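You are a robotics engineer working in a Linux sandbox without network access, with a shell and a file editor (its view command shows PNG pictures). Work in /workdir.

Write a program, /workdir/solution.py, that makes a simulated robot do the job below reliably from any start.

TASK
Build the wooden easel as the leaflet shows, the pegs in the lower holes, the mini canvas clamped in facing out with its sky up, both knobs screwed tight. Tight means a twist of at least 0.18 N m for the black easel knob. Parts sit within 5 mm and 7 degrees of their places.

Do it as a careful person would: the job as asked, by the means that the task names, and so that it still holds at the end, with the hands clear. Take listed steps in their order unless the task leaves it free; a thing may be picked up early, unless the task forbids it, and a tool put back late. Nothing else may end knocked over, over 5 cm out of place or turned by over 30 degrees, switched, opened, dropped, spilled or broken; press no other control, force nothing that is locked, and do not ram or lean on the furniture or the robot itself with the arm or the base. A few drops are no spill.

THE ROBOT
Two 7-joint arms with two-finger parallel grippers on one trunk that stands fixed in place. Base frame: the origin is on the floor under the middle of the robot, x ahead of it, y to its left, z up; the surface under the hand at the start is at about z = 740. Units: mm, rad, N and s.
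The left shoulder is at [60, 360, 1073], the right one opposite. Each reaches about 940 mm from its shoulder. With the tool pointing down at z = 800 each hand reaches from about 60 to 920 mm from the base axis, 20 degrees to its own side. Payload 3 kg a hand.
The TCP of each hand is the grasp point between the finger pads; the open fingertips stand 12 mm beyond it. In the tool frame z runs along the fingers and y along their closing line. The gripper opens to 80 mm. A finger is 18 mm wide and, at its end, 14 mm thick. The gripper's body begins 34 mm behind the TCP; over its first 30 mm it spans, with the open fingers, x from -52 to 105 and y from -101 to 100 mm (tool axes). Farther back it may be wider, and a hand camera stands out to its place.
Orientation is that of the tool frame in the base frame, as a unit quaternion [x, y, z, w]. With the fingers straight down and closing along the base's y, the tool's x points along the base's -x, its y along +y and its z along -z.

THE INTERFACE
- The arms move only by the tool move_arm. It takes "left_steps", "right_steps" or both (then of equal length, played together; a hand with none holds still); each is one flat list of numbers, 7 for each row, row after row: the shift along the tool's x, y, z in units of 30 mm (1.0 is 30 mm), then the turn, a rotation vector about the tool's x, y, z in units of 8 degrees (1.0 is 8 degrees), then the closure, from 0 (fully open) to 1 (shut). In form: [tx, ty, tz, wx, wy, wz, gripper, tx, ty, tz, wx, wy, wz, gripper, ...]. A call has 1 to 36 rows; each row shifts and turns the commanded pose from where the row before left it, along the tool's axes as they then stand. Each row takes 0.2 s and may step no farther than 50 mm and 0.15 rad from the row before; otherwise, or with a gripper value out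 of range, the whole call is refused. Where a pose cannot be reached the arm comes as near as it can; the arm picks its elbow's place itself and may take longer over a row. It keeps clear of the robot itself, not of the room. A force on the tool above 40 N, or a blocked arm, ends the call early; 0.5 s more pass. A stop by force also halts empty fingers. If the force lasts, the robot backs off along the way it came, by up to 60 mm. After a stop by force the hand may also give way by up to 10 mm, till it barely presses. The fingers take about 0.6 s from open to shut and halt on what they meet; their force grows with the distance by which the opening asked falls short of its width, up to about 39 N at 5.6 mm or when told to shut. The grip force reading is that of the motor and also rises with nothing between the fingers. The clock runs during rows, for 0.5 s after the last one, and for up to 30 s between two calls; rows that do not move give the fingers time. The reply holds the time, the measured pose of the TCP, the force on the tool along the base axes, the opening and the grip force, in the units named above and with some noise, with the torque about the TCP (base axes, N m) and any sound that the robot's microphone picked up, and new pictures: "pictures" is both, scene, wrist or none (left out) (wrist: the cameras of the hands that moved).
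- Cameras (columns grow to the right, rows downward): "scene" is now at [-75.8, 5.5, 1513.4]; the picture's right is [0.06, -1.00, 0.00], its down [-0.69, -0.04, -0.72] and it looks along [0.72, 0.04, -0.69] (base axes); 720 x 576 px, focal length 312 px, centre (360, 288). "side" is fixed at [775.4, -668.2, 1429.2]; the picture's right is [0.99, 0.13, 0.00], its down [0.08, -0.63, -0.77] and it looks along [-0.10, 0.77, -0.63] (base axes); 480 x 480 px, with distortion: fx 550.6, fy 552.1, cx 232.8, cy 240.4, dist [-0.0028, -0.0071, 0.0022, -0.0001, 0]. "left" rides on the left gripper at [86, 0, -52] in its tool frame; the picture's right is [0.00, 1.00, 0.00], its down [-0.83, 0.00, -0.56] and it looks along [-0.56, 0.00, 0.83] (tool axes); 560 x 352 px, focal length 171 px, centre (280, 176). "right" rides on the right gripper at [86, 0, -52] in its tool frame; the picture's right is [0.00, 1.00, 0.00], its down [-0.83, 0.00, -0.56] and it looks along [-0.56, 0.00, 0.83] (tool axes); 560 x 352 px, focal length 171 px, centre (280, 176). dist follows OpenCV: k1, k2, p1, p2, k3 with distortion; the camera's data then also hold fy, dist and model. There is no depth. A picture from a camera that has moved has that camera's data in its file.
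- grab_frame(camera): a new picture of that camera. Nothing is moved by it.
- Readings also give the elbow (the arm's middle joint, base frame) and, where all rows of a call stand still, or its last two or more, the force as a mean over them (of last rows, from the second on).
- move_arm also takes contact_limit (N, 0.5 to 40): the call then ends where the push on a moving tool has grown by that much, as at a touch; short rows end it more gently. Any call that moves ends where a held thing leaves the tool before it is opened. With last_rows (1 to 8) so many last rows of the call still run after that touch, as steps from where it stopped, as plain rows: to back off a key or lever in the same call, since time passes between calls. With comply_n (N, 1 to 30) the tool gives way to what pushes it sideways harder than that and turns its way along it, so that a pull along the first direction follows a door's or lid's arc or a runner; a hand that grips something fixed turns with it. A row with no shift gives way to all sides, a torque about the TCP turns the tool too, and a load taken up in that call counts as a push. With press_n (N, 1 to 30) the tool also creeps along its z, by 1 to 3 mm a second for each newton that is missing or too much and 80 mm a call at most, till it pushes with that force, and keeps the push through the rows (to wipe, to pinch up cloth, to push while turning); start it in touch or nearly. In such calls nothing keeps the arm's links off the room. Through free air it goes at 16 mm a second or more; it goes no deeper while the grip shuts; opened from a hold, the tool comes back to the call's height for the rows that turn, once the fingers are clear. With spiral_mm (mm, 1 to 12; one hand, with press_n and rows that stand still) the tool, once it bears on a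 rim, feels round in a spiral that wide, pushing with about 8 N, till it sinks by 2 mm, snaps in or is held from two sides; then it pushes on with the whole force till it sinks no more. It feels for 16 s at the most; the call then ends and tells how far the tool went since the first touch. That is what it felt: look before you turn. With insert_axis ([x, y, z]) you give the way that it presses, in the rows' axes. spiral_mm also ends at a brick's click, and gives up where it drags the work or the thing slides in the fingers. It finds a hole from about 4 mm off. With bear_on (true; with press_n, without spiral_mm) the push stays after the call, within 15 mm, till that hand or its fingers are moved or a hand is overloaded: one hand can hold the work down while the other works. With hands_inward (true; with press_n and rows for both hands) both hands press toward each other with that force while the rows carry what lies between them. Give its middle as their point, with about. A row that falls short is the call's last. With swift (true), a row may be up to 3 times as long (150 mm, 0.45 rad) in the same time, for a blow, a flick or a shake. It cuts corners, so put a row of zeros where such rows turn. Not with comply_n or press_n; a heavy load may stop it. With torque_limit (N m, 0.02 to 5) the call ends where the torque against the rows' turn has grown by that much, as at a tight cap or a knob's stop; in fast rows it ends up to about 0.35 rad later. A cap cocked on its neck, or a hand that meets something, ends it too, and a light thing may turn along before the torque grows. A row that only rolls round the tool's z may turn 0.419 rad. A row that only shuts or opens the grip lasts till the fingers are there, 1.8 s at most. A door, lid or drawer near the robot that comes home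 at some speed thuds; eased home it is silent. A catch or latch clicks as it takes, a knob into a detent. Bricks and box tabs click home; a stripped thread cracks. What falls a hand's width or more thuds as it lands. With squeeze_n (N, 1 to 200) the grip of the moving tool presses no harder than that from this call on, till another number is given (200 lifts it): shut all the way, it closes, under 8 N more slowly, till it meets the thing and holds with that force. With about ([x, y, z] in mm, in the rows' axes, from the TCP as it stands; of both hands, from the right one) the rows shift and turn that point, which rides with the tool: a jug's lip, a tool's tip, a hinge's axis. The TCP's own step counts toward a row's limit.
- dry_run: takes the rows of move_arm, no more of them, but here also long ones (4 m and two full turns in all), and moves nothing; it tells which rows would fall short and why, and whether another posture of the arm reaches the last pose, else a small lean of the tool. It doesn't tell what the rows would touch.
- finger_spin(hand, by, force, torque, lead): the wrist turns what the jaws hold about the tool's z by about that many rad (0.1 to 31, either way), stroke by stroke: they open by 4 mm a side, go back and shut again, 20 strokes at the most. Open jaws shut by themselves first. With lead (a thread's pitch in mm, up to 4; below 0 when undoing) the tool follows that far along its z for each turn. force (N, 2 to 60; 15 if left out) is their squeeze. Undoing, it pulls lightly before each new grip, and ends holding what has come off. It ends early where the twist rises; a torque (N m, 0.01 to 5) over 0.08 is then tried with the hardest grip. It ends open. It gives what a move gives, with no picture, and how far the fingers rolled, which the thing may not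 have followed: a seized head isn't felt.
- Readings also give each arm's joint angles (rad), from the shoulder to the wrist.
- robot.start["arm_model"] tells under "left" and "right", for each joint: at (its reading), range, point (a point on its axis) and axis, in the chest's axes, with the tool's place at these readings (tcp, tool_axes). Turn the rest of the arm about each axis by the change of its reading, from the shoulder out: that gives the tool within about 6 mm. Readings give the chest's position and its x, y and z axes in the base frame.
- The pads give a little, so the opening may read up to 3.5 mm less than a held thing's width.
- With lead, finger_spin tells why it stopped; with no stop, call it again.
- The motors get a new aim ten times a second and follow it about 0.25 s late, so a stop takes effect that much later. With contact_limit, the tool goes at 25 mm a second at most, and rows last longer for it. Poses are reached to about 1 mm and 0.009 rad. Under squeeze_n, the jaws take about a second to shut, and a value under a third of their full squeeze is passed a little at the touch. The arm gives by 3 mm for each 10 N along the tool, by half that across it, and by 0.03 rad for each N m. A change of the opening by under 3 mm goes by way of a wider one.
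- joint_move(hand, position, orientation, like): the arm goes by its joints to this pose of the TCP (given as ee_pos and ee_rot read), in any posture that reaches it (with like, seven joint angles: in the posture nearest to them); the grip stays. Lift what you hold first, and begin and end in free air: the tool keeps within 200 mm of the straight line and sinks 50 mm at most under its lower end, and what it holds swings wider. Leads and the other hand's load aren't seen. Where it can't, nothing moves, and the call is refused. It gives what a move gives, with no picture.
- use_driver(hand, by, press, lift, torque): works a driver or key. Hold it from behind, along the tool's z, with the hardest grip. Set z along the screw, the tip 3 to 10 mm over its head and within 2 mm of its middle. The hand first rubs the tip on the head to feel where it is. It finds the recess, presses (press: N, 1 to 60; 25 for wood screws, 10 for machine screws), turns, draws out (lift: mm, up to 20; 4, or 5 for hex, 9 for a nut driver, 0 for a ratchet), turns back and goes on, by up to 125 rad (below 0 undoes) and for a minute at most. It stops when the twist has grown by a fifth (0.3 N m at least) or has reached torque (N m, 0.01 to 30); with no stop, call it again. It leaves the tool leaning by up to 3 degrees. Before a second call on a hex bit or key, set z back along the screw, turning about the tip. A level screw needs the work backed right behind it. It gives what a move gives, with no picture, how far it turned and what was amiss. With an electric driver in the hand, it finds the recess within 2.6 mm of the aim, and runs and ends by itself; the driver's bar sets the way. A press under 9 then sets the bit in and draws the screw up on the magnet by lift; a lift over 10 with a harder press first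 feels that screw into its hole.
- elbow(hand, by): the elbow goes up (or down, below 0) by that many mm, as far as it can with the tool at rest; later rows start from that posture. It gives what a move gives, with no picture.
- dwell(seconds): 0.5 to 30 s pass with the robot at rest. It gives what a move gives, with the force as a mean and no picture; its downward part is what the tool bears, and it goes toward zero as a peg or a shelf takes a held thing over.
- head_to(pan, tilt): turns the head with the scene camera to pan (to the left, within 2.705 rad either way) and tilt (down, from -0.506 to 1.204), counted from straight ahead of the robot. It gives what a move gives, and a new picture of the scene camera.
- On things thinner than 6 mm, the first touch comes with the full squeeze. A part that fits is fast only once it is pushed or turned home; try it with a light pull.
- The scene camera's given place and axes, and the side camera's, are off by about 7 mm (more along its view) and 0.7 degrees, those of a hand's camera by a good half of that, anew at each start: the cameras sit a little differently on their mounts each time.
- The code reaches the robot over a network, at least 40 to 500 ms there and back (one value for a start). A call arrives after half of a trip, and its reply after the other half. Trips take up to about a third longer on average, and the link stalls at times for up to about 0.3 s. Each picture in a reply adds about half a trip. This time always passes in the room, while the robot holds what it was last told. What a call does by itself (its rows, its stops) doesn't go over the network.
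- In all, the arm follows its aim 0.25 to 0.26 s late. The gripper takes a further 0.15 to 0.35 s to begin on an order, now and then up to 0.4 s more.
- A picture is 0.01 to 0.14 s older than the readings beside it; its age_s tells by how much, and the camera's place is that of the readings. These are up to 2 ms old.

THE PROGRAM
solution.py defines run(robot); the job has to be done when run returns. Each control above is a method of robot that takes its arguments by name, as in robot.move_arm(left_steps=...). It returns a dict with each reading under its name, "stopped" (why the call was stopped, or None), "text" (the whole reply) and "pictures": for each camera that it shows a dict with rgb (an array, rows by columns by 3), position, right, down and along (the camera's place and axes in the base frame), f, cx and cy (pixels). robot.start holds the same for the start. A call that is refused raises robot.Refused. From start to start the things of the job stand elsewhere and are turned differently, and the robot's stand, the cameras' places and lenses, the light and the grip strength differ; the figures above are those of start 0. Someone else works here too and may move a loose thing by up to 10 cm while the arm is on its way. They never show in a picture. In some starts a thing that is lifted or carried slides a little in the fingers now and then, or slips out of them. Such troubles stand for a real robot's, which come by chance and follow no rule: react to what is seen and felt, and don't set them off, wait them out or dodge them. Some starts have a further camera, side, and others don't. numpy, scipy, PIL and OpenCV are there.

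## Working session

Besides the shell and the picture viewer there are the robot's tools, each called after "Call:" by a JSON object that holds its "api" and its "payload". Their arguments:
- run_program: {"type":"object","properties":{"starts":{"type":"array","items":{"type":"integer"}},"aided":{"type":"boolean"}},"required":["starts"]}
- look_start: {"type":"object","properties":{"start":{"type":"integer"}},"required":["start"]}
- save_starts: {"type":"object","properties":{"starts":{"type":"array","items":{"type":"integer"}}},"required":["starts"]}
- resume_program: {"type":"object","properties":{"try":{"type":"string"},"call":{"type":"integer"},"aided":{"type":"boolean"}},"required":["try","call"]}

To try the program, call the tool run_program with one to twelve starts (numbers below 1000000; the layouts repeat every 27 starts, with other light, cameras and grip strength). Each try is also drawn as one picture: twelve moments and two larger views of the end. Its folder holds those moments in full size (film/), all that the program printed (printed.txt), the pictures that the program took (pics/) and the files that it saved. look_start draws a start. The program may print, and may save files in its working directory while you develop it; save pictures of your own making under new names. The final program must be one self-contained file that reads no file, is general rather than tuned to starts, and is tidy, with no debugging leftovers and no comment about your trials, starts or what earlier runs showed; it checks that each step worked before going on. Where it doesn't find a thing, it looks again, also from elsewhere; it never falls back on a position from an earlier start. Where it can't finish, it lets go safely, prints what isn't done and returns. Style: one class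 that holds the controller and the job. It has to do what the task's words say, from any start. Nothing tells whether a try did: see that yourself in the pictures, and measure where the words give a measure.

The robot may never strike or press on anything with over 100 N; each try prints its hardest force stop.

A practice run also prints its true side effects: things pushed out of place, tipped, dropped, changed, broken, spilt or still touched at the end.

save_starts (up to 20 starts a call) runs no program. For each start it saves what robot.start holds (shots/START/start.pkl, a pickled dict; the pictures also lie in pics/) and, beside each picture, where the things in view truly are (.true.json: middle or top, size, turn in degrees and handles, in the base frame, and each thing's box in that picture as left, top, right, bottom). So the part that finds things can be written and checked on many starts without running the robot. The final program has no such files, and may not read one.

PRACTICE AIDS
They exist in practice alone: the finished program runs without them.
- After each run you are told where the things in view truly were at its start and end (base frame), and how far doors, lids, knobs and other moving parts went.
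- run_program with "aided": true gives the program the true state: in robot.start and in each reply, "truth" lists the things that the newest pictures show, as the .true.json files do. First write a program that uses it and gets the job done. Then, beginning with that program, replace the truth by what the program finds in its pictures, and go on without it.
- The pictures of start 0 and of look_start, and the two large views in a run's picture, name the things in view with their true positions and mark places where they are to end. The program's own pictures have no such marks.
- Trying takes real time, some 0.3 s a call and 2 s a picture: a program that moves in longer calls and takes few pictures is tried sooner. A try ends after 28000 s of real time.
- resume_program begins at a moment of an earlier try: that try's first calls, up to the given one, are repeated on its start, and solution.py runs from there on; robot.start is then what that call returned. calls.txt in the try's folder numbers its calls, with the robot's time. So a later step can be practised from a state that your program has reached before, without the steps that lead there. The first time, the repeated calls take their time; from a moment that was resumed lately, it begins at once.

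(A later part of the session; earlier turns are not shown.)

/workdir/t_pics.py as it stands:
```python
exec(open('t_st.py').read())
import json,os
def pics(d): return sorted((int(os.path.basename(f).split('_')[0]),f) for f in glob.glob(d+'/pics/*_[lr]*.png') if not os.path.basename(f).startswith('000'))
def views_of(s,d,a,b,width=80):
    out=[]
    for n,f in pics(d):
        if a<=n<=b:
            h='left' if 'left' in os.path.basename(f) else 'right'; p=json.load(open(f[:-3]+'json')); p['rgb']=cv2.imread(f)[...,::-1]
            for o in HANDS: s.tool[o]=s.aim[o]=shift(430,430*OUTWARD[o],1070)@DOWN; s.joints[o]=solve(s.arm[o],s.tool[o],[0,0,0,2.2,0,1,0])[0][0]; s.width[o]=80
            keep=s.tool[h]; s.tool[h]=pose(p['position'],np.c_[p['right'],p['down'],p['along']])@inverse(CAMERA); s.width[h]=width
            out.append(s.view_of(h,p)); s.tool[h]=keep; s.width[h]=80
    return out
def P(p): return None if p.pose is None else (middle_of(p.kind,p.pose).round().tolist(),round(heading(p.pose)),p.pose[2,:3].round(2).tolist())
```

```bash
cd /workdir && sed -n 1,330p src/s_job.py
```

```text
    # ------------------------------------------------------------ taking, carrying and letting go

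    def confirm(self, hand, part, spread=0):
        """Looks at a loose part and takes up its exact place; spread widens the search (mm)."""
        starts = [moved(part.pose, spread * np.array([x, y, 0])) for x, y in FEELING[:7 if spread else 1]]
        views, least = [self.look(hand)], FOUND if part.kind in SPINS else SURE
        # Seen from very near, a far end can mislead the fit; the second time it is held closer to the known place.
        if not any(self.best_of(views, part, starts, mm, 3 if spread else 1.5, least) for mm in (2.5, 1)):
            raise RuntimeError('the %s is not where it was' % part.kind)

    def take(self, plan):
        part, hand, grip = plan.part, plan.hand, plan.grip
        self.grip[hand], self.opening[hand], part.pose = grip, grip.opening, part.pose @ plan.spin
        at = part.pose @ grip.slack @ grip.pose
        self.travel(hand, at @ HOVER, [at])
        self.confirm(hand, part)
        part.home, at, self.at_work[hand] = part.pose, part.pose @ grip.slack @ grip.pose, True
        self.failed.append((hand, id(grip)))    # until it has worked
        if grip.mode == 'press':
            self.line(hand, moved(at, 8 * Z))
            if self.line(hand, moved(at, -6 * Z), step=1.5, contact_limit=2):
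                raise RuntimeError('the fingers do not feel the %s' % part.kind)
            self.line(hand, moved(self.aim[hand], -5.5 * Z))
        else:
            self.line(hand, at @ shift(z=-32))
            self.settle(hand, at @ shift(z=-32), 1.5)
            if not self.line(hand, at, step=4, contact_limit=4):
                if apart(self.tool[hand], at)[0] > 3.5:
                    raise RuntimeError('the hand meets something on its way to the %s' % part.kind)
                self.line(hand, moved(self.aim[hand], 0.8 * Z))
            else:
                self.settle(hand, at)
            self.fingers(hand, 0, squeeze_n=8 if grip.mode == 'soft' else 200)
            if abs(self.width[hand] - grip.width) > (3 if grip.mode == 'firm' else 9):
                raise RuntimeError('the fingers did not close on the %s' % part.kind)
            self.place(part, part.pose @ grip.slack)
        if part.kind not in SPINS:
            self.confirm(hand, part)
        self.in_tool[hand] = inverse(self.aim[hand]) @ part.pose
        if grip.mode == 'firm':     # the pads centre the part and square it up
            off = inverse(self.tool[hand]) @ part.pose @ grip.pose
            self.in_tool[hand] = twist(np.r_[off[:3, 3] * (1, 0, 1), rotvec(off[:3, :3]) * Y]) @ inverse(grip.pose)
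        self.held[hand] = part
        self.failed.pop()
        if grip.lift and not self.line(hand, moved(self.aim[hand], grip.lift * Z), step=8):
            raise RuntimeError('the %s does not lift' % part.kind)

    def holding(self, hand, T):
        """The tool's pose with the held part at T."""
        return T @ inverse(self.in_tool[hand])

    def offset(self, hand, frame):
        return (inverse(frame) @ self.held[hand].pose)[:3, 3]

    def carry(self, hand, poses, then=()):
        tools = [self.holding(hand, T) for T in (*poses, *then)]
        if self.grip[hand].lift:
            path = self.route(hand, tools[0], tools[1:])
            if path is None:
                self.failed.append((hand, id(self.grip[hand])))
            self.go(hand, path)
        if len(poses) > 1 and not self.drive(hand, through([self.aim[hand], *tools[1:len(poses)]], 8, 4)):
            raise RuntimeError('the %s was stopped on its way' % self.held[hand].kind)

    def bring(self, hand, T):
        self.line(hand, self.holding(hand, T), step=10)
        self.settle(hand, self.holding(hand, T), 0.4)

    def push(self, hand, frame, height, force, step=1.0):
        """Moves the held part along the frame's z to a height, or till it is stopped. Tells how far it got."""
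        goal = moved(self.aim[hand], (height - self.offset(hand, frame)[2]) * frame[:3, 2])
        self.line(hand, goal, step, contact_limit=force)
        return self.offset(hand, frame)[2]

    def let_go(self, hand, back=45):
        grip, self.held[hand] = self.grip[hand], None
        if grip.mode == 'press':
            self.line(hand, moved(self.aim[hand], 15 * Z), step=5)
        else:
            self.fingers(hand, grip.opening, squeeze_n=200)
        self.withdraw(hand, back)

    def withdraw(self, hand, back=45):
        self.line(hand, self.aim[hand] @ shift(z=-20), step=5)
        self.line(hand, self.aim[hand] @ shift(z=20 - back))
        self.at_work[hand] = False

    def set_down(self, hand, T):
        """Lowers the held part on to the table at T, lets go and looks whether it stays there."""
        part, level = self.held[hand], pose(T[:3, 3])
        if self.grip[hand].lift:
            self.settle(hand, self.aim[hand])
            height = self.push(hand, level, -8, 1.5 if part.kind == 'peg' else 3, 1.5 if part.kind == 'peg' else 3)
            if height > (7 if part.kind == 'peg' else 20):
                raise RuntimeError('the %s does not reach the table' % part.kind)
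        self.let_go(hand, 45 if self.grip[hand].lift else 70)
        self.place(part, levelled(part.kind, T))
        self.confirm(hand, part, apart(T, part.pose)[1] // 3 if self.grip[hand].lift else 12)

    def relocate(self, plan):
        """Moves a part on the table. Tells whether there was a plan for it."""
        if plan:
            self.take(plan)
            self.carry(plan.hand, plan.way.poses[:-1], plan.way.poses[-1:])
            self.set_down(plan.hand, plan.way.poses[-1])
            self.rest(plan.hand)
        return bool(plan)

    # ------------------------------------------------------------ making room

    def on_free_table(self, part, poses, gap, more=()):
        """The gap between the part and other things at each pose; 0 where it is too small or off the table."""
        poses, ample = np.array(poses), 110 if fallen(part.kind, part.pose) else 60 if part.kind == 'peg' else 32
        gaps = clearance(poses, self.shape(part), self.surroundings(part) + list(more), ample)
        margins = self.inside_table(apply_all(poses, lattice(SOLIDS[part.kind]))).min(1)
        return np.where((gaps >= gap) & (margins > (-4 if part is self.base else 5)), gaps, 0)

    def level_way(self, part, goal, angle, lift, cost):
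        """The way that takes the part level over the table, turning by the angle; None if it is not free."""
        middle = (part.pose @ bulk(part.kind)[0])[:3, 3]
        travel = (goal @ bulk(part.kind)[0])[:3, 3] - middle
        poses = [pose(middle + t * travel + lift * Z) @ turn(Z, t * angle) @ pose(-middle) @ part.pose
                 for t in np.linspace(0, 1, 9)]
        gaps = clearance(through(poses, 10, 4), self.shape(part), self.surroundings(part), 10)
        at_start = clearance(poses[0], self.shape(part), self.surroundings(part), 10)[0]
        if gaps.min() < min(8, at_start - 0.5):
            return None
        return SimpleNamespace(poses=poses + [moved(poses[-1], -lift * Z)], cost=cost)

    def grip_cost(self, part, poses, hands=HANDS):
        """For each of the part's poses, the cost of the best grip; only plain ones count unless it has fallen over."""
        grips = [grip for grip in grips_of(part.kind, poses[0]) if grip.cost == 0 or fallen(part.kind, poses[0])]
        costs = [self.ease(hand, part, np.array(poses) @ spin, grips) + [grip.cost for grip in grips]
                 for hand in hands for spin in spins_of(part.kind)[::3]]
        return np.min(costs, (0, 2))

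    def able_hands(self, part, poses, grips):
        """The hands that can hold the part at each of the poses; failing that, both."""
        return [hand for hand in HANDS if all(
            self.ease(hand, part, T @ spins_of(part.kind)[::2], grips, True).min() < np.inf for T in poses)] or HANDS

    def open_steps(self, kind):
        return [step for step in STEPS if step.kind == kind and not self.is_done(step)]

    def later_plans(self, part, T):
        """Plans that take the part from T to each of its open seats, when the easel has got that far."""
        future = self.future()
        others = [other for other in self.known([part, self.base])
                  if other.seat is None and clearance(other.pose, SOLIDS[other.kind], future)[0] > 0]
        base, twin = copy.copy(self.base), copy.copy(part)
        base.pose, twin.pose = self.site, T
        for step in self.open_steps(part.kind):
            trial = self.imagine(placed(self.site, built(step.number)))
            trial.base, trial.parts = base, [base, twin, *others]
            yield trial.plan_step(step, [twin])

    def spots(self, part, keep_out):
        """Ways to free places on the table from which the part can be taken easily."""
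        kind = part.kind
        flat = shift() if kind in SPINS else levelled(kind, part.pose)
        length = (flat @ bulk(kind)[0])[:3, bulk(kind)[1].argmax()]
        flat = grounded(kind, turn(Z, -np.degrees(np.arctan2(length[1], length[0]))) @ flat, TABLE * Z)
        places = list(itertools.product(range(540, 801, 30), range(-560, 661, 20),
                                        [0] if kind in SPINS else [0, 90, 180, 270]))
        poses = np.array([shift(x, y) @ turn(Z, angle) @ flat for x, y, angle in places])
        gaps, middles = self.on_free_table(part, poses, 20, keep_out), middle_of(kind, poses)
        away = np.linalg.norm(middles - self.site[:3, 3], axis=1)
        stretch = np.min([np.linalg.norm((middles - self.arm[hand].points[1])[:, :2], axis=1)
                          for hand in self.able_hands(part, [part.pose], grips_of(kind, part.pose))], 0)
        costs = ((-0.08 if kind == 'upright' else 0.03) * away - gaps + 0.5 * np.maximum(stretch - 700, 0)
                 + 0.5 * np.maximum(80 - self.inside_table(middles), 0) + 0.1 * np.maximum(middles[:, 0] - 680, 0))
        best = {tuple(np.array(places[i]) // 60): i for i in np.argsort(-costs) if gaps[i]}
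        best = np.array(list(best.values()), int)
        if len(best):
            seats = [self.site @ RAIL @ step.seat for step in self.open_steps(kind) if kind == 'knob']
            hands = self.able_hands(part, seats, GRIPS[kind][:1])
            costs[best] += self.imagine(self.future()).grip_cost(part, poses[best], hands)
        good, tried = [], []
        for i in best[np.argsort(costs[best])]:
            if len(tried) == 16 or len(good) == 4 or costs[i] == np.inf:
                break
            if all(max(apart(poses[i], T)) > 35 + 4 * len(tried) for T in tried):
                tried.append(poses[i])
                if kind == 'canvas' or all(self.later_plans(part, poses[i])):
                    good.append(i)
        return [SimpleNamespace(poses=[moved(T, 45 * Z), T], cost=costs[i] + cost)
                for i in good for T, cost in self.layings(part, poses[i]) if cost < np.inf]

    def layings(self, part, T):
        """Poses, with their costs, in which to put the part down at T. A small part that has fallen over
        may have to be turned up in stages; from a slight lean it tips the rest of the way by itself."""
        if part.kind not in SPINS:
            yield T, 0
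        for tilt in TILTS.get(part.kind, ()):
            poses = [grounded(part.kind, turn(Z, angle) @ turn(Y, tilt), T[:3, 3]) for angle in range(0, 360, 45)]
            if abs(tilt) < 20:
                yield from ((each, abs(tilt)) for each in poses if tilt == 0 or fallen(part.kind, part.pose))
            elif abs(tilt) < 20 + np.degrees(np.arccos(0.999 * part.pose[2, 2])):
                yield from zip(poses, self.improved(part, poses))

    def improved(self, part, poses):
        """The cost of gripping the part after it was left at each pose; infinite where that is no gain."""
        now, *costs = self.grip_cost(part, [part.pose] + [levelled(part.kind, T) for T in poses])
        return [cost if cost < now - 20 else np.inf for cost in np.minimum(costs, 500)]

    def draw_near(self, part):
        """Slides a part that the fingers cannot get at to where they can. Tells whether it could."""
        goals = [moved(part.pose, apply(turn(Z, angle), distance * X))
                 for distance in (30, 60, 100, 150, 200) for angle in ROUND]
        goals = [goal for goal, gap in zip(goals, self.on_free_table(part, goals, 15)) if gap]
        ways = [self.level_way(part, goal, 0, 0, cost + 0.1 * apart(goal, part.pose)[0])
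                for goal, cost in zip(goals, self.improved(part, goals)) if cost < np.inf]
        drags = [drag for drag in DRAGS.get(part.kind, ()) if part.pose[2, :3] @ drag.face > 0.8]
        return self.relocate(self.choose(part, drags, list(filter(None, ways))))

    def put_aside(self, part, keep_out):
        """Moves the part to a free place. Tells whether a hand could get at it."""
        return self.relocate(self.choose(part, grips_of(part.kind, part.pose), self.spots(part, keep_out)))

    def fetch(self, part, keep_out):
        """Puts a part aside; one that has fallen over may have to be slid clear first."""
        for _ in range(3):
            if self.put_aside(part, keep_out):
                return True
            if not (fallen(part.kind, part.pose) and self.draw_near(part)):
                break
        return False

    def future(self):
        """The room that the easel will take."""
        return placed(self.site, SOLIDS['base'] + built(3))

    def corridor(self):
        """The room that the base needs on its way to the site, and the hands around it there."""
        stations = np.linspace(self.base.pose[:3, 3], self.site[:3, 3], 4)
        sweep = [box((-r, -s, 0), (r, s, 60), pose(at))
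                 for at in stations for r, s in ((145, 85), (85, 145), (120, 120))]
        around = [box((-150, -140, 0), (150, 110, 300), self.site)]
        return around + sweep if apart(self.base.pose, self.site)[0] > 40 else around

    def choose_site(self):
        """A place near the robot where both hands can work on the easel, its front to the robot."""
        others = [part for part in self.known(self.group(self.base)) if part.kind not in ('upright', 'peg')]
        sites = np.array([shift(x, y, TABLE) @ turn(Z, -90) for x in range(610, 681, 5) for y in range(-60, 101, 10)])
        gaps = clearance(sites, SOLIDS['base'], self.room + self.solids(others), 25)
        margins = self.inside_table(apply_all(sites, lattice(SOLIDS['base']))).min(1)
        costs = (0.5 * sites[:, 0, 3] + 0.4 * np.abs(sites[:, 1, 3] + 10) - gaps + 2 * np.maximum(6 - margins, 0)
                 + 1000 * ((gaps < 10) | (margins < -3)))
        best = np.argsort(costs)[:40]
        nearer = 'left' if sum(knob.pose[1, 3] for knob in self.loose('knob')) > 0 else 'right'
        for step in STEPS[-2:]:     # the knobs' seats are the hardest to reach
            tools = sites[best] @ RAIL @ step.seat @ GRIPS['knob'][0].pose @ HOVER @ turn(Z, 180)
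            short = {hand: self.postures(hand, tools)[1].max(1) < 0.07 for hand in HANDS}
            costs[best] += short[nearer] * (20 + 100 * short[OTHER[nearer]])
        self.site = sites[best[np.argmin(costs[best])]]

    def clear_site(self):
        self.choose_site()
        for _ in range(8):
            corridor = self.corridor()
            in_way = [part for kind in ('upright', 'peg') for part in self.loose(kind)
                      if clearance(part.pose, SOLIDS[part.kind], corridor)[0] < 0]
            if not (any(self.put_aside(part, corridor) for part in in_way) or any(map(self.draw_near, in_way))):
                return

    def set_base(self):
        """Brings the base to the site, if need be in several moves."""
        base = self.need('base')[0]
        for _ in range(6):
            self.clear_site()
            distance, angle = apart(base.pose, self.site)
            if distance < 12 and angle < 3:
                self.site = base.pose
                return
            angle = (heading(self.site) - heading(base.pose) + 180) % 360 - 180
            angles = [angle] + [angle - np.copysign(360, angle)] * int(abs(angle) > 120)
            ways = {'carry': [], 'drag': []}
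            for whole, share, turned in itertools.product(angles, (1, 0.75, 0.5, 0.3), (1, 0.7, 0.4, 0)):
                goal = moved(base.pose, share * (self.site - base.pose)[:3, 3]) @ turn(Z, turned * whole)
                cost = (1 - share) * distance + (1 - turned) * abs(whole) + 80 * (share * turned < 1)
                if self.on_free_table(base, [goal], 8)[0]:
                    lifted = (self.level_way(base, goal, turned * whole, lift, cost + lift) for lift in (12, 35, 65))
                    ways['carry'].append(next(filter(None, lifted), None))
                    ways['drag'].append(self.level_way(base, goal, turned * whole, 0, cost))
            plan = (self.choose(base, GRIPS['base'], list(filter(None, ways['carry'])))
                    or self.choose(base, DRAGS['base'], list(filter(None, ways['drag']))))
            if not self.relocate(plan):
                break
        raise RuntimeError('the base cannot be brought near')

    def gather_pegs(self):
        """Brings forward the pegs that could not be reached past the erected easel."""
        for peg in self.loose('peg'):
            costs = [plan.grip.cost if plan else np.inf for plan in self.later_plans(peg, peg.pose)]
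            if max(costs) > 30 and not self.fetch(peg, self.corridor()) and max(costs) == np.inf:
                self.reach_past_canvas(peg)

    def reach_past_canvas(self, peg):
        """Stands the canvas on the table for a while, to get at a peg that is behind it."""
        canvas = self.need('canvas')[0]
        home = canvas.pose
        for stand in self.loose('stand'):       # it leans in its slot, but has to go back straight
            home = stand.pose @ shift(z=12) @ turn(Z, 180 * (stand.pose[:3, 0] @ canvas.pose[:3, 0] < 0))
        shoulder = self.arm['right' if peg.pose[1, 3] < 0 else 'left'].points[1]
        reach = [box((-70, -70, 0), (70, 70, 200), pose(at * (1, 1, 0) + TABLE * Z))
                 for at in np.linspace(peg.pose[:3, 3], shoulder, 12)[:4]]
        if not self.put_aside(canvas, reach + grown(self.future(), 10)):
            raise RuntimeError('no hand gets at a peg')
        moved_peg = self.fetch(peg, self.corridor() + grown(placed(home, SOLIDS['canvas']), 30))
        back = SimpleNamespace(poses=[moved(home, 45 * Z), home], cost=0)
        self.relocate(self.choose(canvas, GRIPS['canvas'], [back]))
        if not moved_peg:
            raise RuntimeError('no hand gets at a peg')

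    # ------------------------------------------------------------ fitting the parts

    def rail(self):
        return self.need('base')[0].pose @ RAIL

    def fitted(self, kind):
        return [part for part in self.group(self.base) if part.kind == kind]

    def is_done(self, step):
        return any(part.seat is not None and part.step is step for part in self.parts)

    def plan_step(self, step, parts):
        seat = self.rail() @ step.seat
        start = seat @ shift(0, step.aside, step.top + 16)
        ways = [SimpleNamespace(poses=[start @ turn(Z, angle), seat @ turn(Z, angle)], cost=0, turn=angle)
```

```bash
cd /workdir && cat t_244c.py; cat allplan.sh
```

```text
exec(open('t_pics.py').read())
d='runs/046_start244'; s=load_state('v/s244b.pkl'); c=s.parts[4]; st=s.loose('stand')[0]; V=views_of(s,d,651,687)
print('guess',[middle_of('canvas',T).round() for r in RESTS['canvas'] for T in s.guesses(V,c,r)[::2]])
print('fallen',[(middle_of('canvas',T).round(),T[2,:3].round(2)) for T in s.fallen_poses(V,c)])
best=[]
for a in (-12,-6,6,12):
  for r in (0,180):
    T=shift(828,-385,813)@turn(Z,-76+r)@turn(Y,a)@shift(z=-63.5); best.append((round(s.best_of(V,c,[T],3,least=0),2),P(c)))
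print(max(best,key=lambda b:b[0]))
export OMP_NUM_THREADS=1 OPENBLAS_NUM_THREADS=1
echo ${@:-$(seq 0 26)} | xargs -n1 -P2 timeout 900 python t_plan.py > v/p0.txt 2>&1; sort -n v/p0.txt | sed 's/ uprL0 uprL0 troL0 pegR0 pegR0 ledL0/ ../; s/ knoR0 knoR0/ ../' | cut -c1-330
```

```bash
cd /workdir && export OMP_NUM_THREADS=1 OPENBLAS_NUM_THREADS=1 && awk 'length>120' src/*.py; cat src/*.py > /tmp/cand.py && python -m py_compile /tmp/cand.py && (python -m pyflakes /tmp/cand.py 2>/dev/null; true); grep -n "TABLETOP\s*=" -A2 src/*.py; grep -n "def point_gaps" -A10 src/*.py; grep -n "clutter" src/*.py; time sh allplan.sh 1 9
```

```text
src/m_motion.py:10:TABLETOP = [box((480, -1500, TABLE - 200), (1400, 900, TABLE))]
src/m_motion.py-11-HOVER = shift(0, 0, -45)    # where the hand waits before a grip
src/m_motion.py-12-STATIONS = {    # places of a hand's camera for a survey: x, y, height, bearing, tilt
src/a_math.py:132:def point_gaps(points, boxes):
src/a_math.py-133-    """Distances from points (..., 3) to each of the boxes."""
src/a_math.py-134-    B, half = map(np.array, zip(*boxes))
src/a_math.py-135-    origin = np.einsum('bji,bj->bi', B[:, :3, :3], B[:, :3, 3])
src/a_math.py-136-    x, y, z = (np.abs(points @ B[:, :3, i].T - origin[:, i]) - half[:, i] for i in range(3))
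src/a_math.py-137-    outside = np.sqrt(np.maximum(x, 0) ** 2 + np.maximum(y, 0) ** 2 + np.maximum(z, 0) ** 2)
src/a_math.py-138-    return outside + np.minimum(np.maximum(np.maximum(x, y), z), 0)
src/a_math.py-139-
src/a_math.py-140-
src/a_math.py-141-def within(boxes, points, reach):
src/a_math.py-142-    """Those of the boxes that may come within reach of the points."""
src/m_motion.py:44:        self.clutter, self.outline = [], None
src/n_vision.py:278:            self.clutter = self.room
src/n_vision.py:293:        colour, alike, others = COLOUR[part.kind], grown(self.clutter, 3) + grown(self.room[:1], 20), []
src/n_vision.py:393:                 if part.kind != 'canvas' or point_gaps(middle_of('canvas', T), self.clutter + TABLETOP).min() > 0]
1 ok cpu 48 t 855 short 0 room 0.03 uprL0>660,580,0 uprL0>660,520,-83 basL35>610,-10,-90 canR0>630,-420,180 pegR15>630,-220,0 canR0>806,-298,-76 .. canR0 claL0 croL0 ..
9 ok cpu 68 t 907 short 0 room 0.06 uprL0>660,580,0 uprLp0>614,64,91 uprL0>660,520,0 basR0>610,-10,-89 canR0>630,-440,0 pegR40>600,-240,-135 canR0>852,-265,-84 .. canR0 claL0 croL0 ..
real	1m9.643s
user	1m54.583s
sys	0m2.771s
```

```bash
cd /workdir && sed -n 330,606p src/s_job.py
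```

```text
        ways = [SimpleNamespace(poses=[start @ turn(Z, angle), seat @ turn(Z, angle)], cost=0, turn=angle)
                for angle in step.turns]
        grips = [grip for grip in GRIPS[step.kind] if grip.fits]
        return next(filter(None, (self.choose(part, grips, ways) for part in parts)), None)

    def inspect(self, views, *more):
        """Finds how the easel and each of its parts stand, and fits further freedoms to the same views.

        Tells how well the views bear out the parts that these freedoms move."""
        group = self.group(self.base)
        for part in group[1:]:
            part.seat = part.step.seat
        self.place(self.base, self.base.pose)
        easel = self.sliding(group, 1.5, 0.7)
        plays = [self.freedom([part], part.pose @ shift(z=SOCKET / 2), *PLAY[part.kind]) for part in group[1:]]
        loose = [play for play in plays if play.parts[0].kind in ('upright', 'peg', 'canvas')]
        mounting = dict(self.mounting)
        self.fit(views, [easel, *self.wobble(), *plays, *more], scan=[easel, *loose, *more])
        merits = [max(self.support(views, part) for part in group[:4])]
        merits += [self.support(views, freedom.parts[0]) for freedom in more]
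        self.mounting = mounting
        for part in group[1:]:
            part.seat = inverse(self.rail()) @ part.pose
        if merits[0] < FOUND:
            self.place(self.base, None)
            raise RuntimeError('the easel is not where it was')
        return min(merits)

    def take_aim(self, hand, step, again):
        """Looks how the held part and the easel stand to each other; if need be, from a second side too."""
        part, other, peg = self.held[hand], OTHER[hand], step.kind == 'peg'
        ends = [apply(part.pose, 2 * Z), apply(self.rail() @ step.seat, (step.top + 1) * Z)]
        sides = np.outer((1, -1), self.tool[hand][:3, 1]) - 0.7 * peg * Z
        second = self.peer(other, ends, sides) if again or step.kind in SPINS else self.look(other)
        # The hand's own camera cannot tell how far off a small part is, and the second view may mislead:
        # so every other time, the grip is trusted in this.
        depth = 0.5 if step.kind in SPINS and (again + peg) % 2 else 1.5
        frame = self.tool[hand] @ turn(Y, -45 * (depth < 1))
        in_fingers = self.freedom([part], frame, (1.5, 0.3, depth), (0.2, 1, 0.2))
        own = self.look(hand)
        if max(self.inspect([second, own], in_fingers), self.support([own], part)) < FOUND:
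            raise RuntimeError('the %s does not lie in the fingers as it should' % part.kind)
        self.in_tool[hand] = inverse(self.tool[hand]) @ part.pose

    def opening_for(self, step):
        """The step's seat, set off by as much as the uprights lean where the part meets them."""
        rail, x = self.rail(), step.seat[0, 3]
        if step.kind == 'upright':
            return rail @ step.seat
        height = apply(step.seat, step.gate * Z)[2]
        tops = np.array(sorted(apply(part.seat, (SOCKET + height) * Z).tolist() for part in self.fitted('upright')))
        share = 0.5 + x / 120
        off = (1 - share) * tops[0] + share * tops[1] - (x, 0, height)
        across = tops[1] - tops[0]
        return rail @ shift(*off[:2]) @ turn(Z, np.degrees(np.arctan2(across[1], across[0])) * (x == 0)) @ step.seat

    def thread(self, hand, step, angle, places):
        """Feels for the opening and pushes the held part home. Tells whether it got there."""
        mouth, seat = self.opening_for(step), self.rail() @ step.seat
        gate = step.gate
        for x, y in step.feel * np.array(places):
            self.bring(hand, mouth @ shift(x, y, step.top + 4) @ turn(Z, angle))
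            height = self.push(hand, mouth, gate - 3, 3, 1 if step.top - gate < 10 else 2)
            if height < gate:
                break
            if height > step.top + 4:
                raise RuntimeError('something is in the way of the %s' % step.kind)
            self.push(hand, mouth, step.top + 4, 8, 4)
        else:
            return False
        if step.kind == 'knob':
            return self.screw(hand)
        if gate > 60:       # the uprights guide it from here
            self.line(hand, self.holding(hand, seat @ shift(z=8)), step=5, contact_limit=step.force)
        for force in (1, 1.6, 2.4):
            if self.push(hand, seat, -5, force * step.force, 1.5) < 3.5:
                return True
            self.push(hand, seat, self.offset(hand, seat)[2] + 2, 8)
        return False

    def plug(self, hand, step, angle):
        """Sets an upright into its socket: one corner first, then straightened against two walls."""
        socket = self.rail() @ step.seat @ shift(z=SOCKET) @ turn(Z, angle)
        toward = np.sign(apply(self.in_tool[hand], [X, Y])[:, 2] - self.in_tool[hand][2, 3] + 1e-3)
        side = -toward * (1, 1) if abs(self.in_tool[hand][2, 0]) > 0.5 else -toward

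        def corner_at(inward, height, lean, **options):
            T = socket @ pose((*side * inward, height)) @ turn((-side[1], side[0], 0), lean) @ pose((*-8 * side, 0))
            self.line(hand, self.holding(hand, T), **options)
            return apply(inverse(socket) @ self.held[hand].pose, (*8 * side, 0))

        corner_at(4.5, 4, 12)
        corner = corner_at(4.5, -5, 12, step=2, contact_limit=2)
        corner_at(10, corner[2] - 0.5, 12, step=2)
        corner = corner_at(10, corner[2] - 6, 12, step=2, contact_limit=3)
        corner_at(corner[:2] * side, corner[2] - 1.5, 0, step=3, degrees=2)
        return corner_at(8.3, -SOCKET - 7, 0, step=3, contact_limit=step.force)[2] < 4 - SOCKET

    def screw(self, hand):
        """Takes a new grip, true to the stud, and turns the knob down till it is tight."""
        knob, self.held[hand] = self.held[hand], None
        self.fingers(hand, self.grip[hand].opening)
        self.settle(hand, knob.pose @ self.grip[hand].pose, 0.4)
        for _ in range(5):
            reply = self.note(self.robot.finger_spin(hand=hand, by=16, force=15, torque=0.25, lead=1.0))
            self.aim[hand] = self.tool[hand]
            if 'torque asked for' in (reply['stopped'] or ''):
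                return True
        raise RuntimeError('the knob does not come tight')

    def fit_part(self, step):
        """One step of the leaflet: fetches a part, fits it and looks whether it sits."""
        if self.is_done(step):
            return
        for _ in range(5):
            parts = self.need(step.kind)
            plan = self.plan_step(step, parts)
            if plan:
                break
            if not (self.put_aside(parts[0], self.corridor()) or self.draw_near(parts[0])):
                raise RuntimeError('no hand gets at the %s' % step.kind)
        else:
            raise RuntimeError('the %s cannot be brought to its place' % step.kind)
        part, hand = plan.part, plan.hand
        self.take(plan)
        self.carry(hand, plan.way.poses[:1], plan.way.poses[1:])
        as_taken = self.in_tool[hand]
        for again, places in enumerate([FEELING[:1] + FEELING[:7]] * 2 + [FEELING] * 2):
            self.take_aim(hand, step, again)
            if (self.plug(hand, step, plan.way.turn) if step.kind == 'upright'
                    else self.thread(hand, step, plan.way.turn, places)):
                break
            self.push(hand, self.rail() @ step.seat, step.top + 10, 15, 4)
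            if step.kind in SPINS:
                self.in_tool[hand] = as_taken
            self.bring(hand, plan.way.poses[0])
        else:
            raise RuntimeError('the %s does not go in' % step.kind)
        self.let_go(hand)
        if not self.sits([self.look(each) for each in HANDS], part, step, FOUND):
            raise RuntimeError('the %s does not sit in its place' % part.kind)
        self.rest(hand)

    def sits(self, views, part, step, least):
        """Whether the views show the part at the step's seat. If so, it counts as fitted."""
        part.seat, part.step = step.seat, step
        self.place(self.base, self.base.pose)
        merit = self.inspect(views, self.freedom([part], part.pose, (0, 0, 2), (0, 0, 0)))
        if merit < least or apart(part.seat, step.seat)[0] > 4.5:
            part.seat = part.pose = None
        return part.seat is not None

    def approach(self, part, pushes, hands=HANDS):
        """Brings closed fingertips before a fitted part. Tells the hand, and its pose with the part at its seat."""
        part.pose = self.rail() @ part.step.seat
        plan = self.choose(part, pushes, [SimpleNamespace(poses=[part.pose], cost=0)], hands)
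        if plan is None:
            raise RuntimeError('no hand gets at the %s' % part.kind)
        hand, push = plan.hand, part.step.seat @ plan.grip.pose
        self.opening[hand] = 0.0
        self.travel(hand, self.rail() @ push @ HOVER, [self.rail() @ push])
        self.inspect([self.look(each) for each in HANDS])
        self.settle(hand, self.rail() @ push @ HOVER)
        self.at_work[hand], self.grip[hand] = True, None
        return hand, self.rail() @ push

    def centre_canvas(self):
        """Pushes the canvas to the middle from both sides."""
        for side in ('one side', 'other side'):
            hand, at = self.approach(self.fitted('canvas')[0], PUSHES[side])
            if self.line(hand, at @ shift(z=-5), step=2, contact_limit=5):
                self.aim[hand] = self.tool[hand]
                self.line(hand, at, step=1.5, contact_limit=5)
            short = apart(self.tool[hand], at)[0]
            self.withdraw(hand)
            self.rest(hand)
            if short > 4:
                raise RuntimeError('the canvas does not slide to the middle')

    def press_peg(self, peg, hand, slope):
        """Taps a peg home. A rising push frees one that the ledge's weight has jammed."""
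        hand, at = self.approach(peg, PUSHES['head'], [hand])
        rise = slope * self.rail()[:3, 2]
        self.line(hand, at @ shift(z=-18))
        for _ in range(8):
            self.aim[hand] = self.tool[hand]
            self.line(hand, moved(at @ shift(z=-10), -4 * rise))
            self.line(hand, moved(at @ shift(z=6), 10 * rise), step=1.5, contact_limit=12)
            short = -(inverse(at) @ self.tool[hand])[2, 3]
            if short < 1.5:
                break
        self.withdraw(hand)
        if short > 4.5:
            raise RuntimeError('a peg does not go home')

    def press_pegs(self, *slopes):
        """Pushes home the pegs, which creep out while a knob is turned. One hand holds the easel down."""
        self.holder = OTHER[self.holder]
        holder, at = self.approach(self.fitted('crown')[0], PUSHES['top'], [self.holder])
        self.line(holder, at @ shift(z=-10))
        if self.line(holder, at @ shift(z=8), step=1.5, contact_limit=2):
            raise RuntimeError('the fingers do not feel the crown')
        self.drive(holder, [self.aim[holder]] * 6, press_n=15, bear_on=True)
        self.aim[holder] = self.tool[holder]
        for slope, peg in itertools.product(slopes, self.fitted('peg')):
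            self.press_peg(peg, OTHER[holder], slope)
        self.rest(OTHER[holder])
        self.withdraw(holder)
        self.rest(holder)
        self.holder = OTHER[holder]

    def look_over(self):
        """Looks from both sides whether every part sits in its place."""
        middle = [apply(peg.pose, 47 * Z) for peg in self.fitted('peg')] + [apply(self.rail(), (0, -30, 150))]
        sights = [self.peer(hand, middle, [self.base.pose[:3, :3] @ (0.7 * OUTWARD[hand], 1, -0.2)]) for hand in HANDS]
        self.inspect(sights)
        for part in self.group(self.base)[1:]:
            distance, angle = apart(part.seat, part.step.seat)
            if distance > 7 or angle > 7:
                raise RuntimeError('the %s does not sit in its place' % part.kind)

    # ------------------------------------------------------------ the job

    def find_parts(self):
        if not self.surveys:
            self.survey()
        if self.missing():
            raise RuntimeError('not to be seen: ' + ', '.join(part.kind for part in self.missing()))

    def clear_hands(self, anywhere):
        """Puts back what a hand still holds, or down where it is, and takes the arms out of the way."""
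        for hand in sorted(HANDS, key=lambda hand: self.tool[hand][0, 3], reverse=True):
            self.aim[hand] = self.tool[hand]
            part = self.held[hand]
            if part and anywhere:
                self.line(hand, moved(self.aim[hand], -self.tool[hand][2, 3] * Z + TABLE * Z), step=5, contact_limit=3)
            elif part and self.grip[hand].lift:
                self.carry(hand, [moved(part.home, 45 * Z)], [part.home])
                self.set_down(hand, part.home)
            if self.at_work[hand]:
                (self.let_go if self.grip[hand] else self.withdraw)(hand)
            self.rest(hand)

    def attempt(self, action, *arguments):
        try:
            action(*arguments)
        except Exception as trouble:    # whatever it is, the hands must not be left holding a part
            print('Trouble:', trouble)
            return False
        return True

    def persist(self, action, *arguments):
        """Tries a step several times. After each trouble it clears the hands and looks round anew."""
        self.failed = []
        for _ in range(9):
            if self.attempt(action, *arguments):
                return True
            any(self.attempt(self.clear_hands, anywhere) for anywhere in (False, False, True, True))
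            self.attempt(self.survey)
        return False

    def run(self):
        tasks = [('finding the parts', self.find_parts), ('setting up the base', self.set_base),
                 ('gathering the pegs', self.gather_pegs)]
        tasks += [('fitting the ' + step.kind, self.fit_part, step) for step in STEPS]
        tasks.insert(-1, ('pushing the pegs home', self.press_pegs, 0.3))
        tasks += [('centring the canvas', self.centre_canvas), ('pushing the pegs home', self.press_pegs, 0.3, 0),
                  ('the last look', self.look_over)]
        for i, (_, *task) in enumerate(tasks):
            if not self.persist(*task):
                print('Not done:', ', '.join(task[0] for task in tasks[i:]))
                return
        print('The easel is built.')


def run(robot):
    Easel(robot).run()
```

```bash
cd /workdir && cat src/*.py > solution.py && cp solution.py sol_v2.py && rm -rf src_v2 && cp -r src src_v2 && python -m py_compile solution.py && md5sum solution.py
```

```text
6023341b6134df6a82b91580da7ddd7e  solution.py
```

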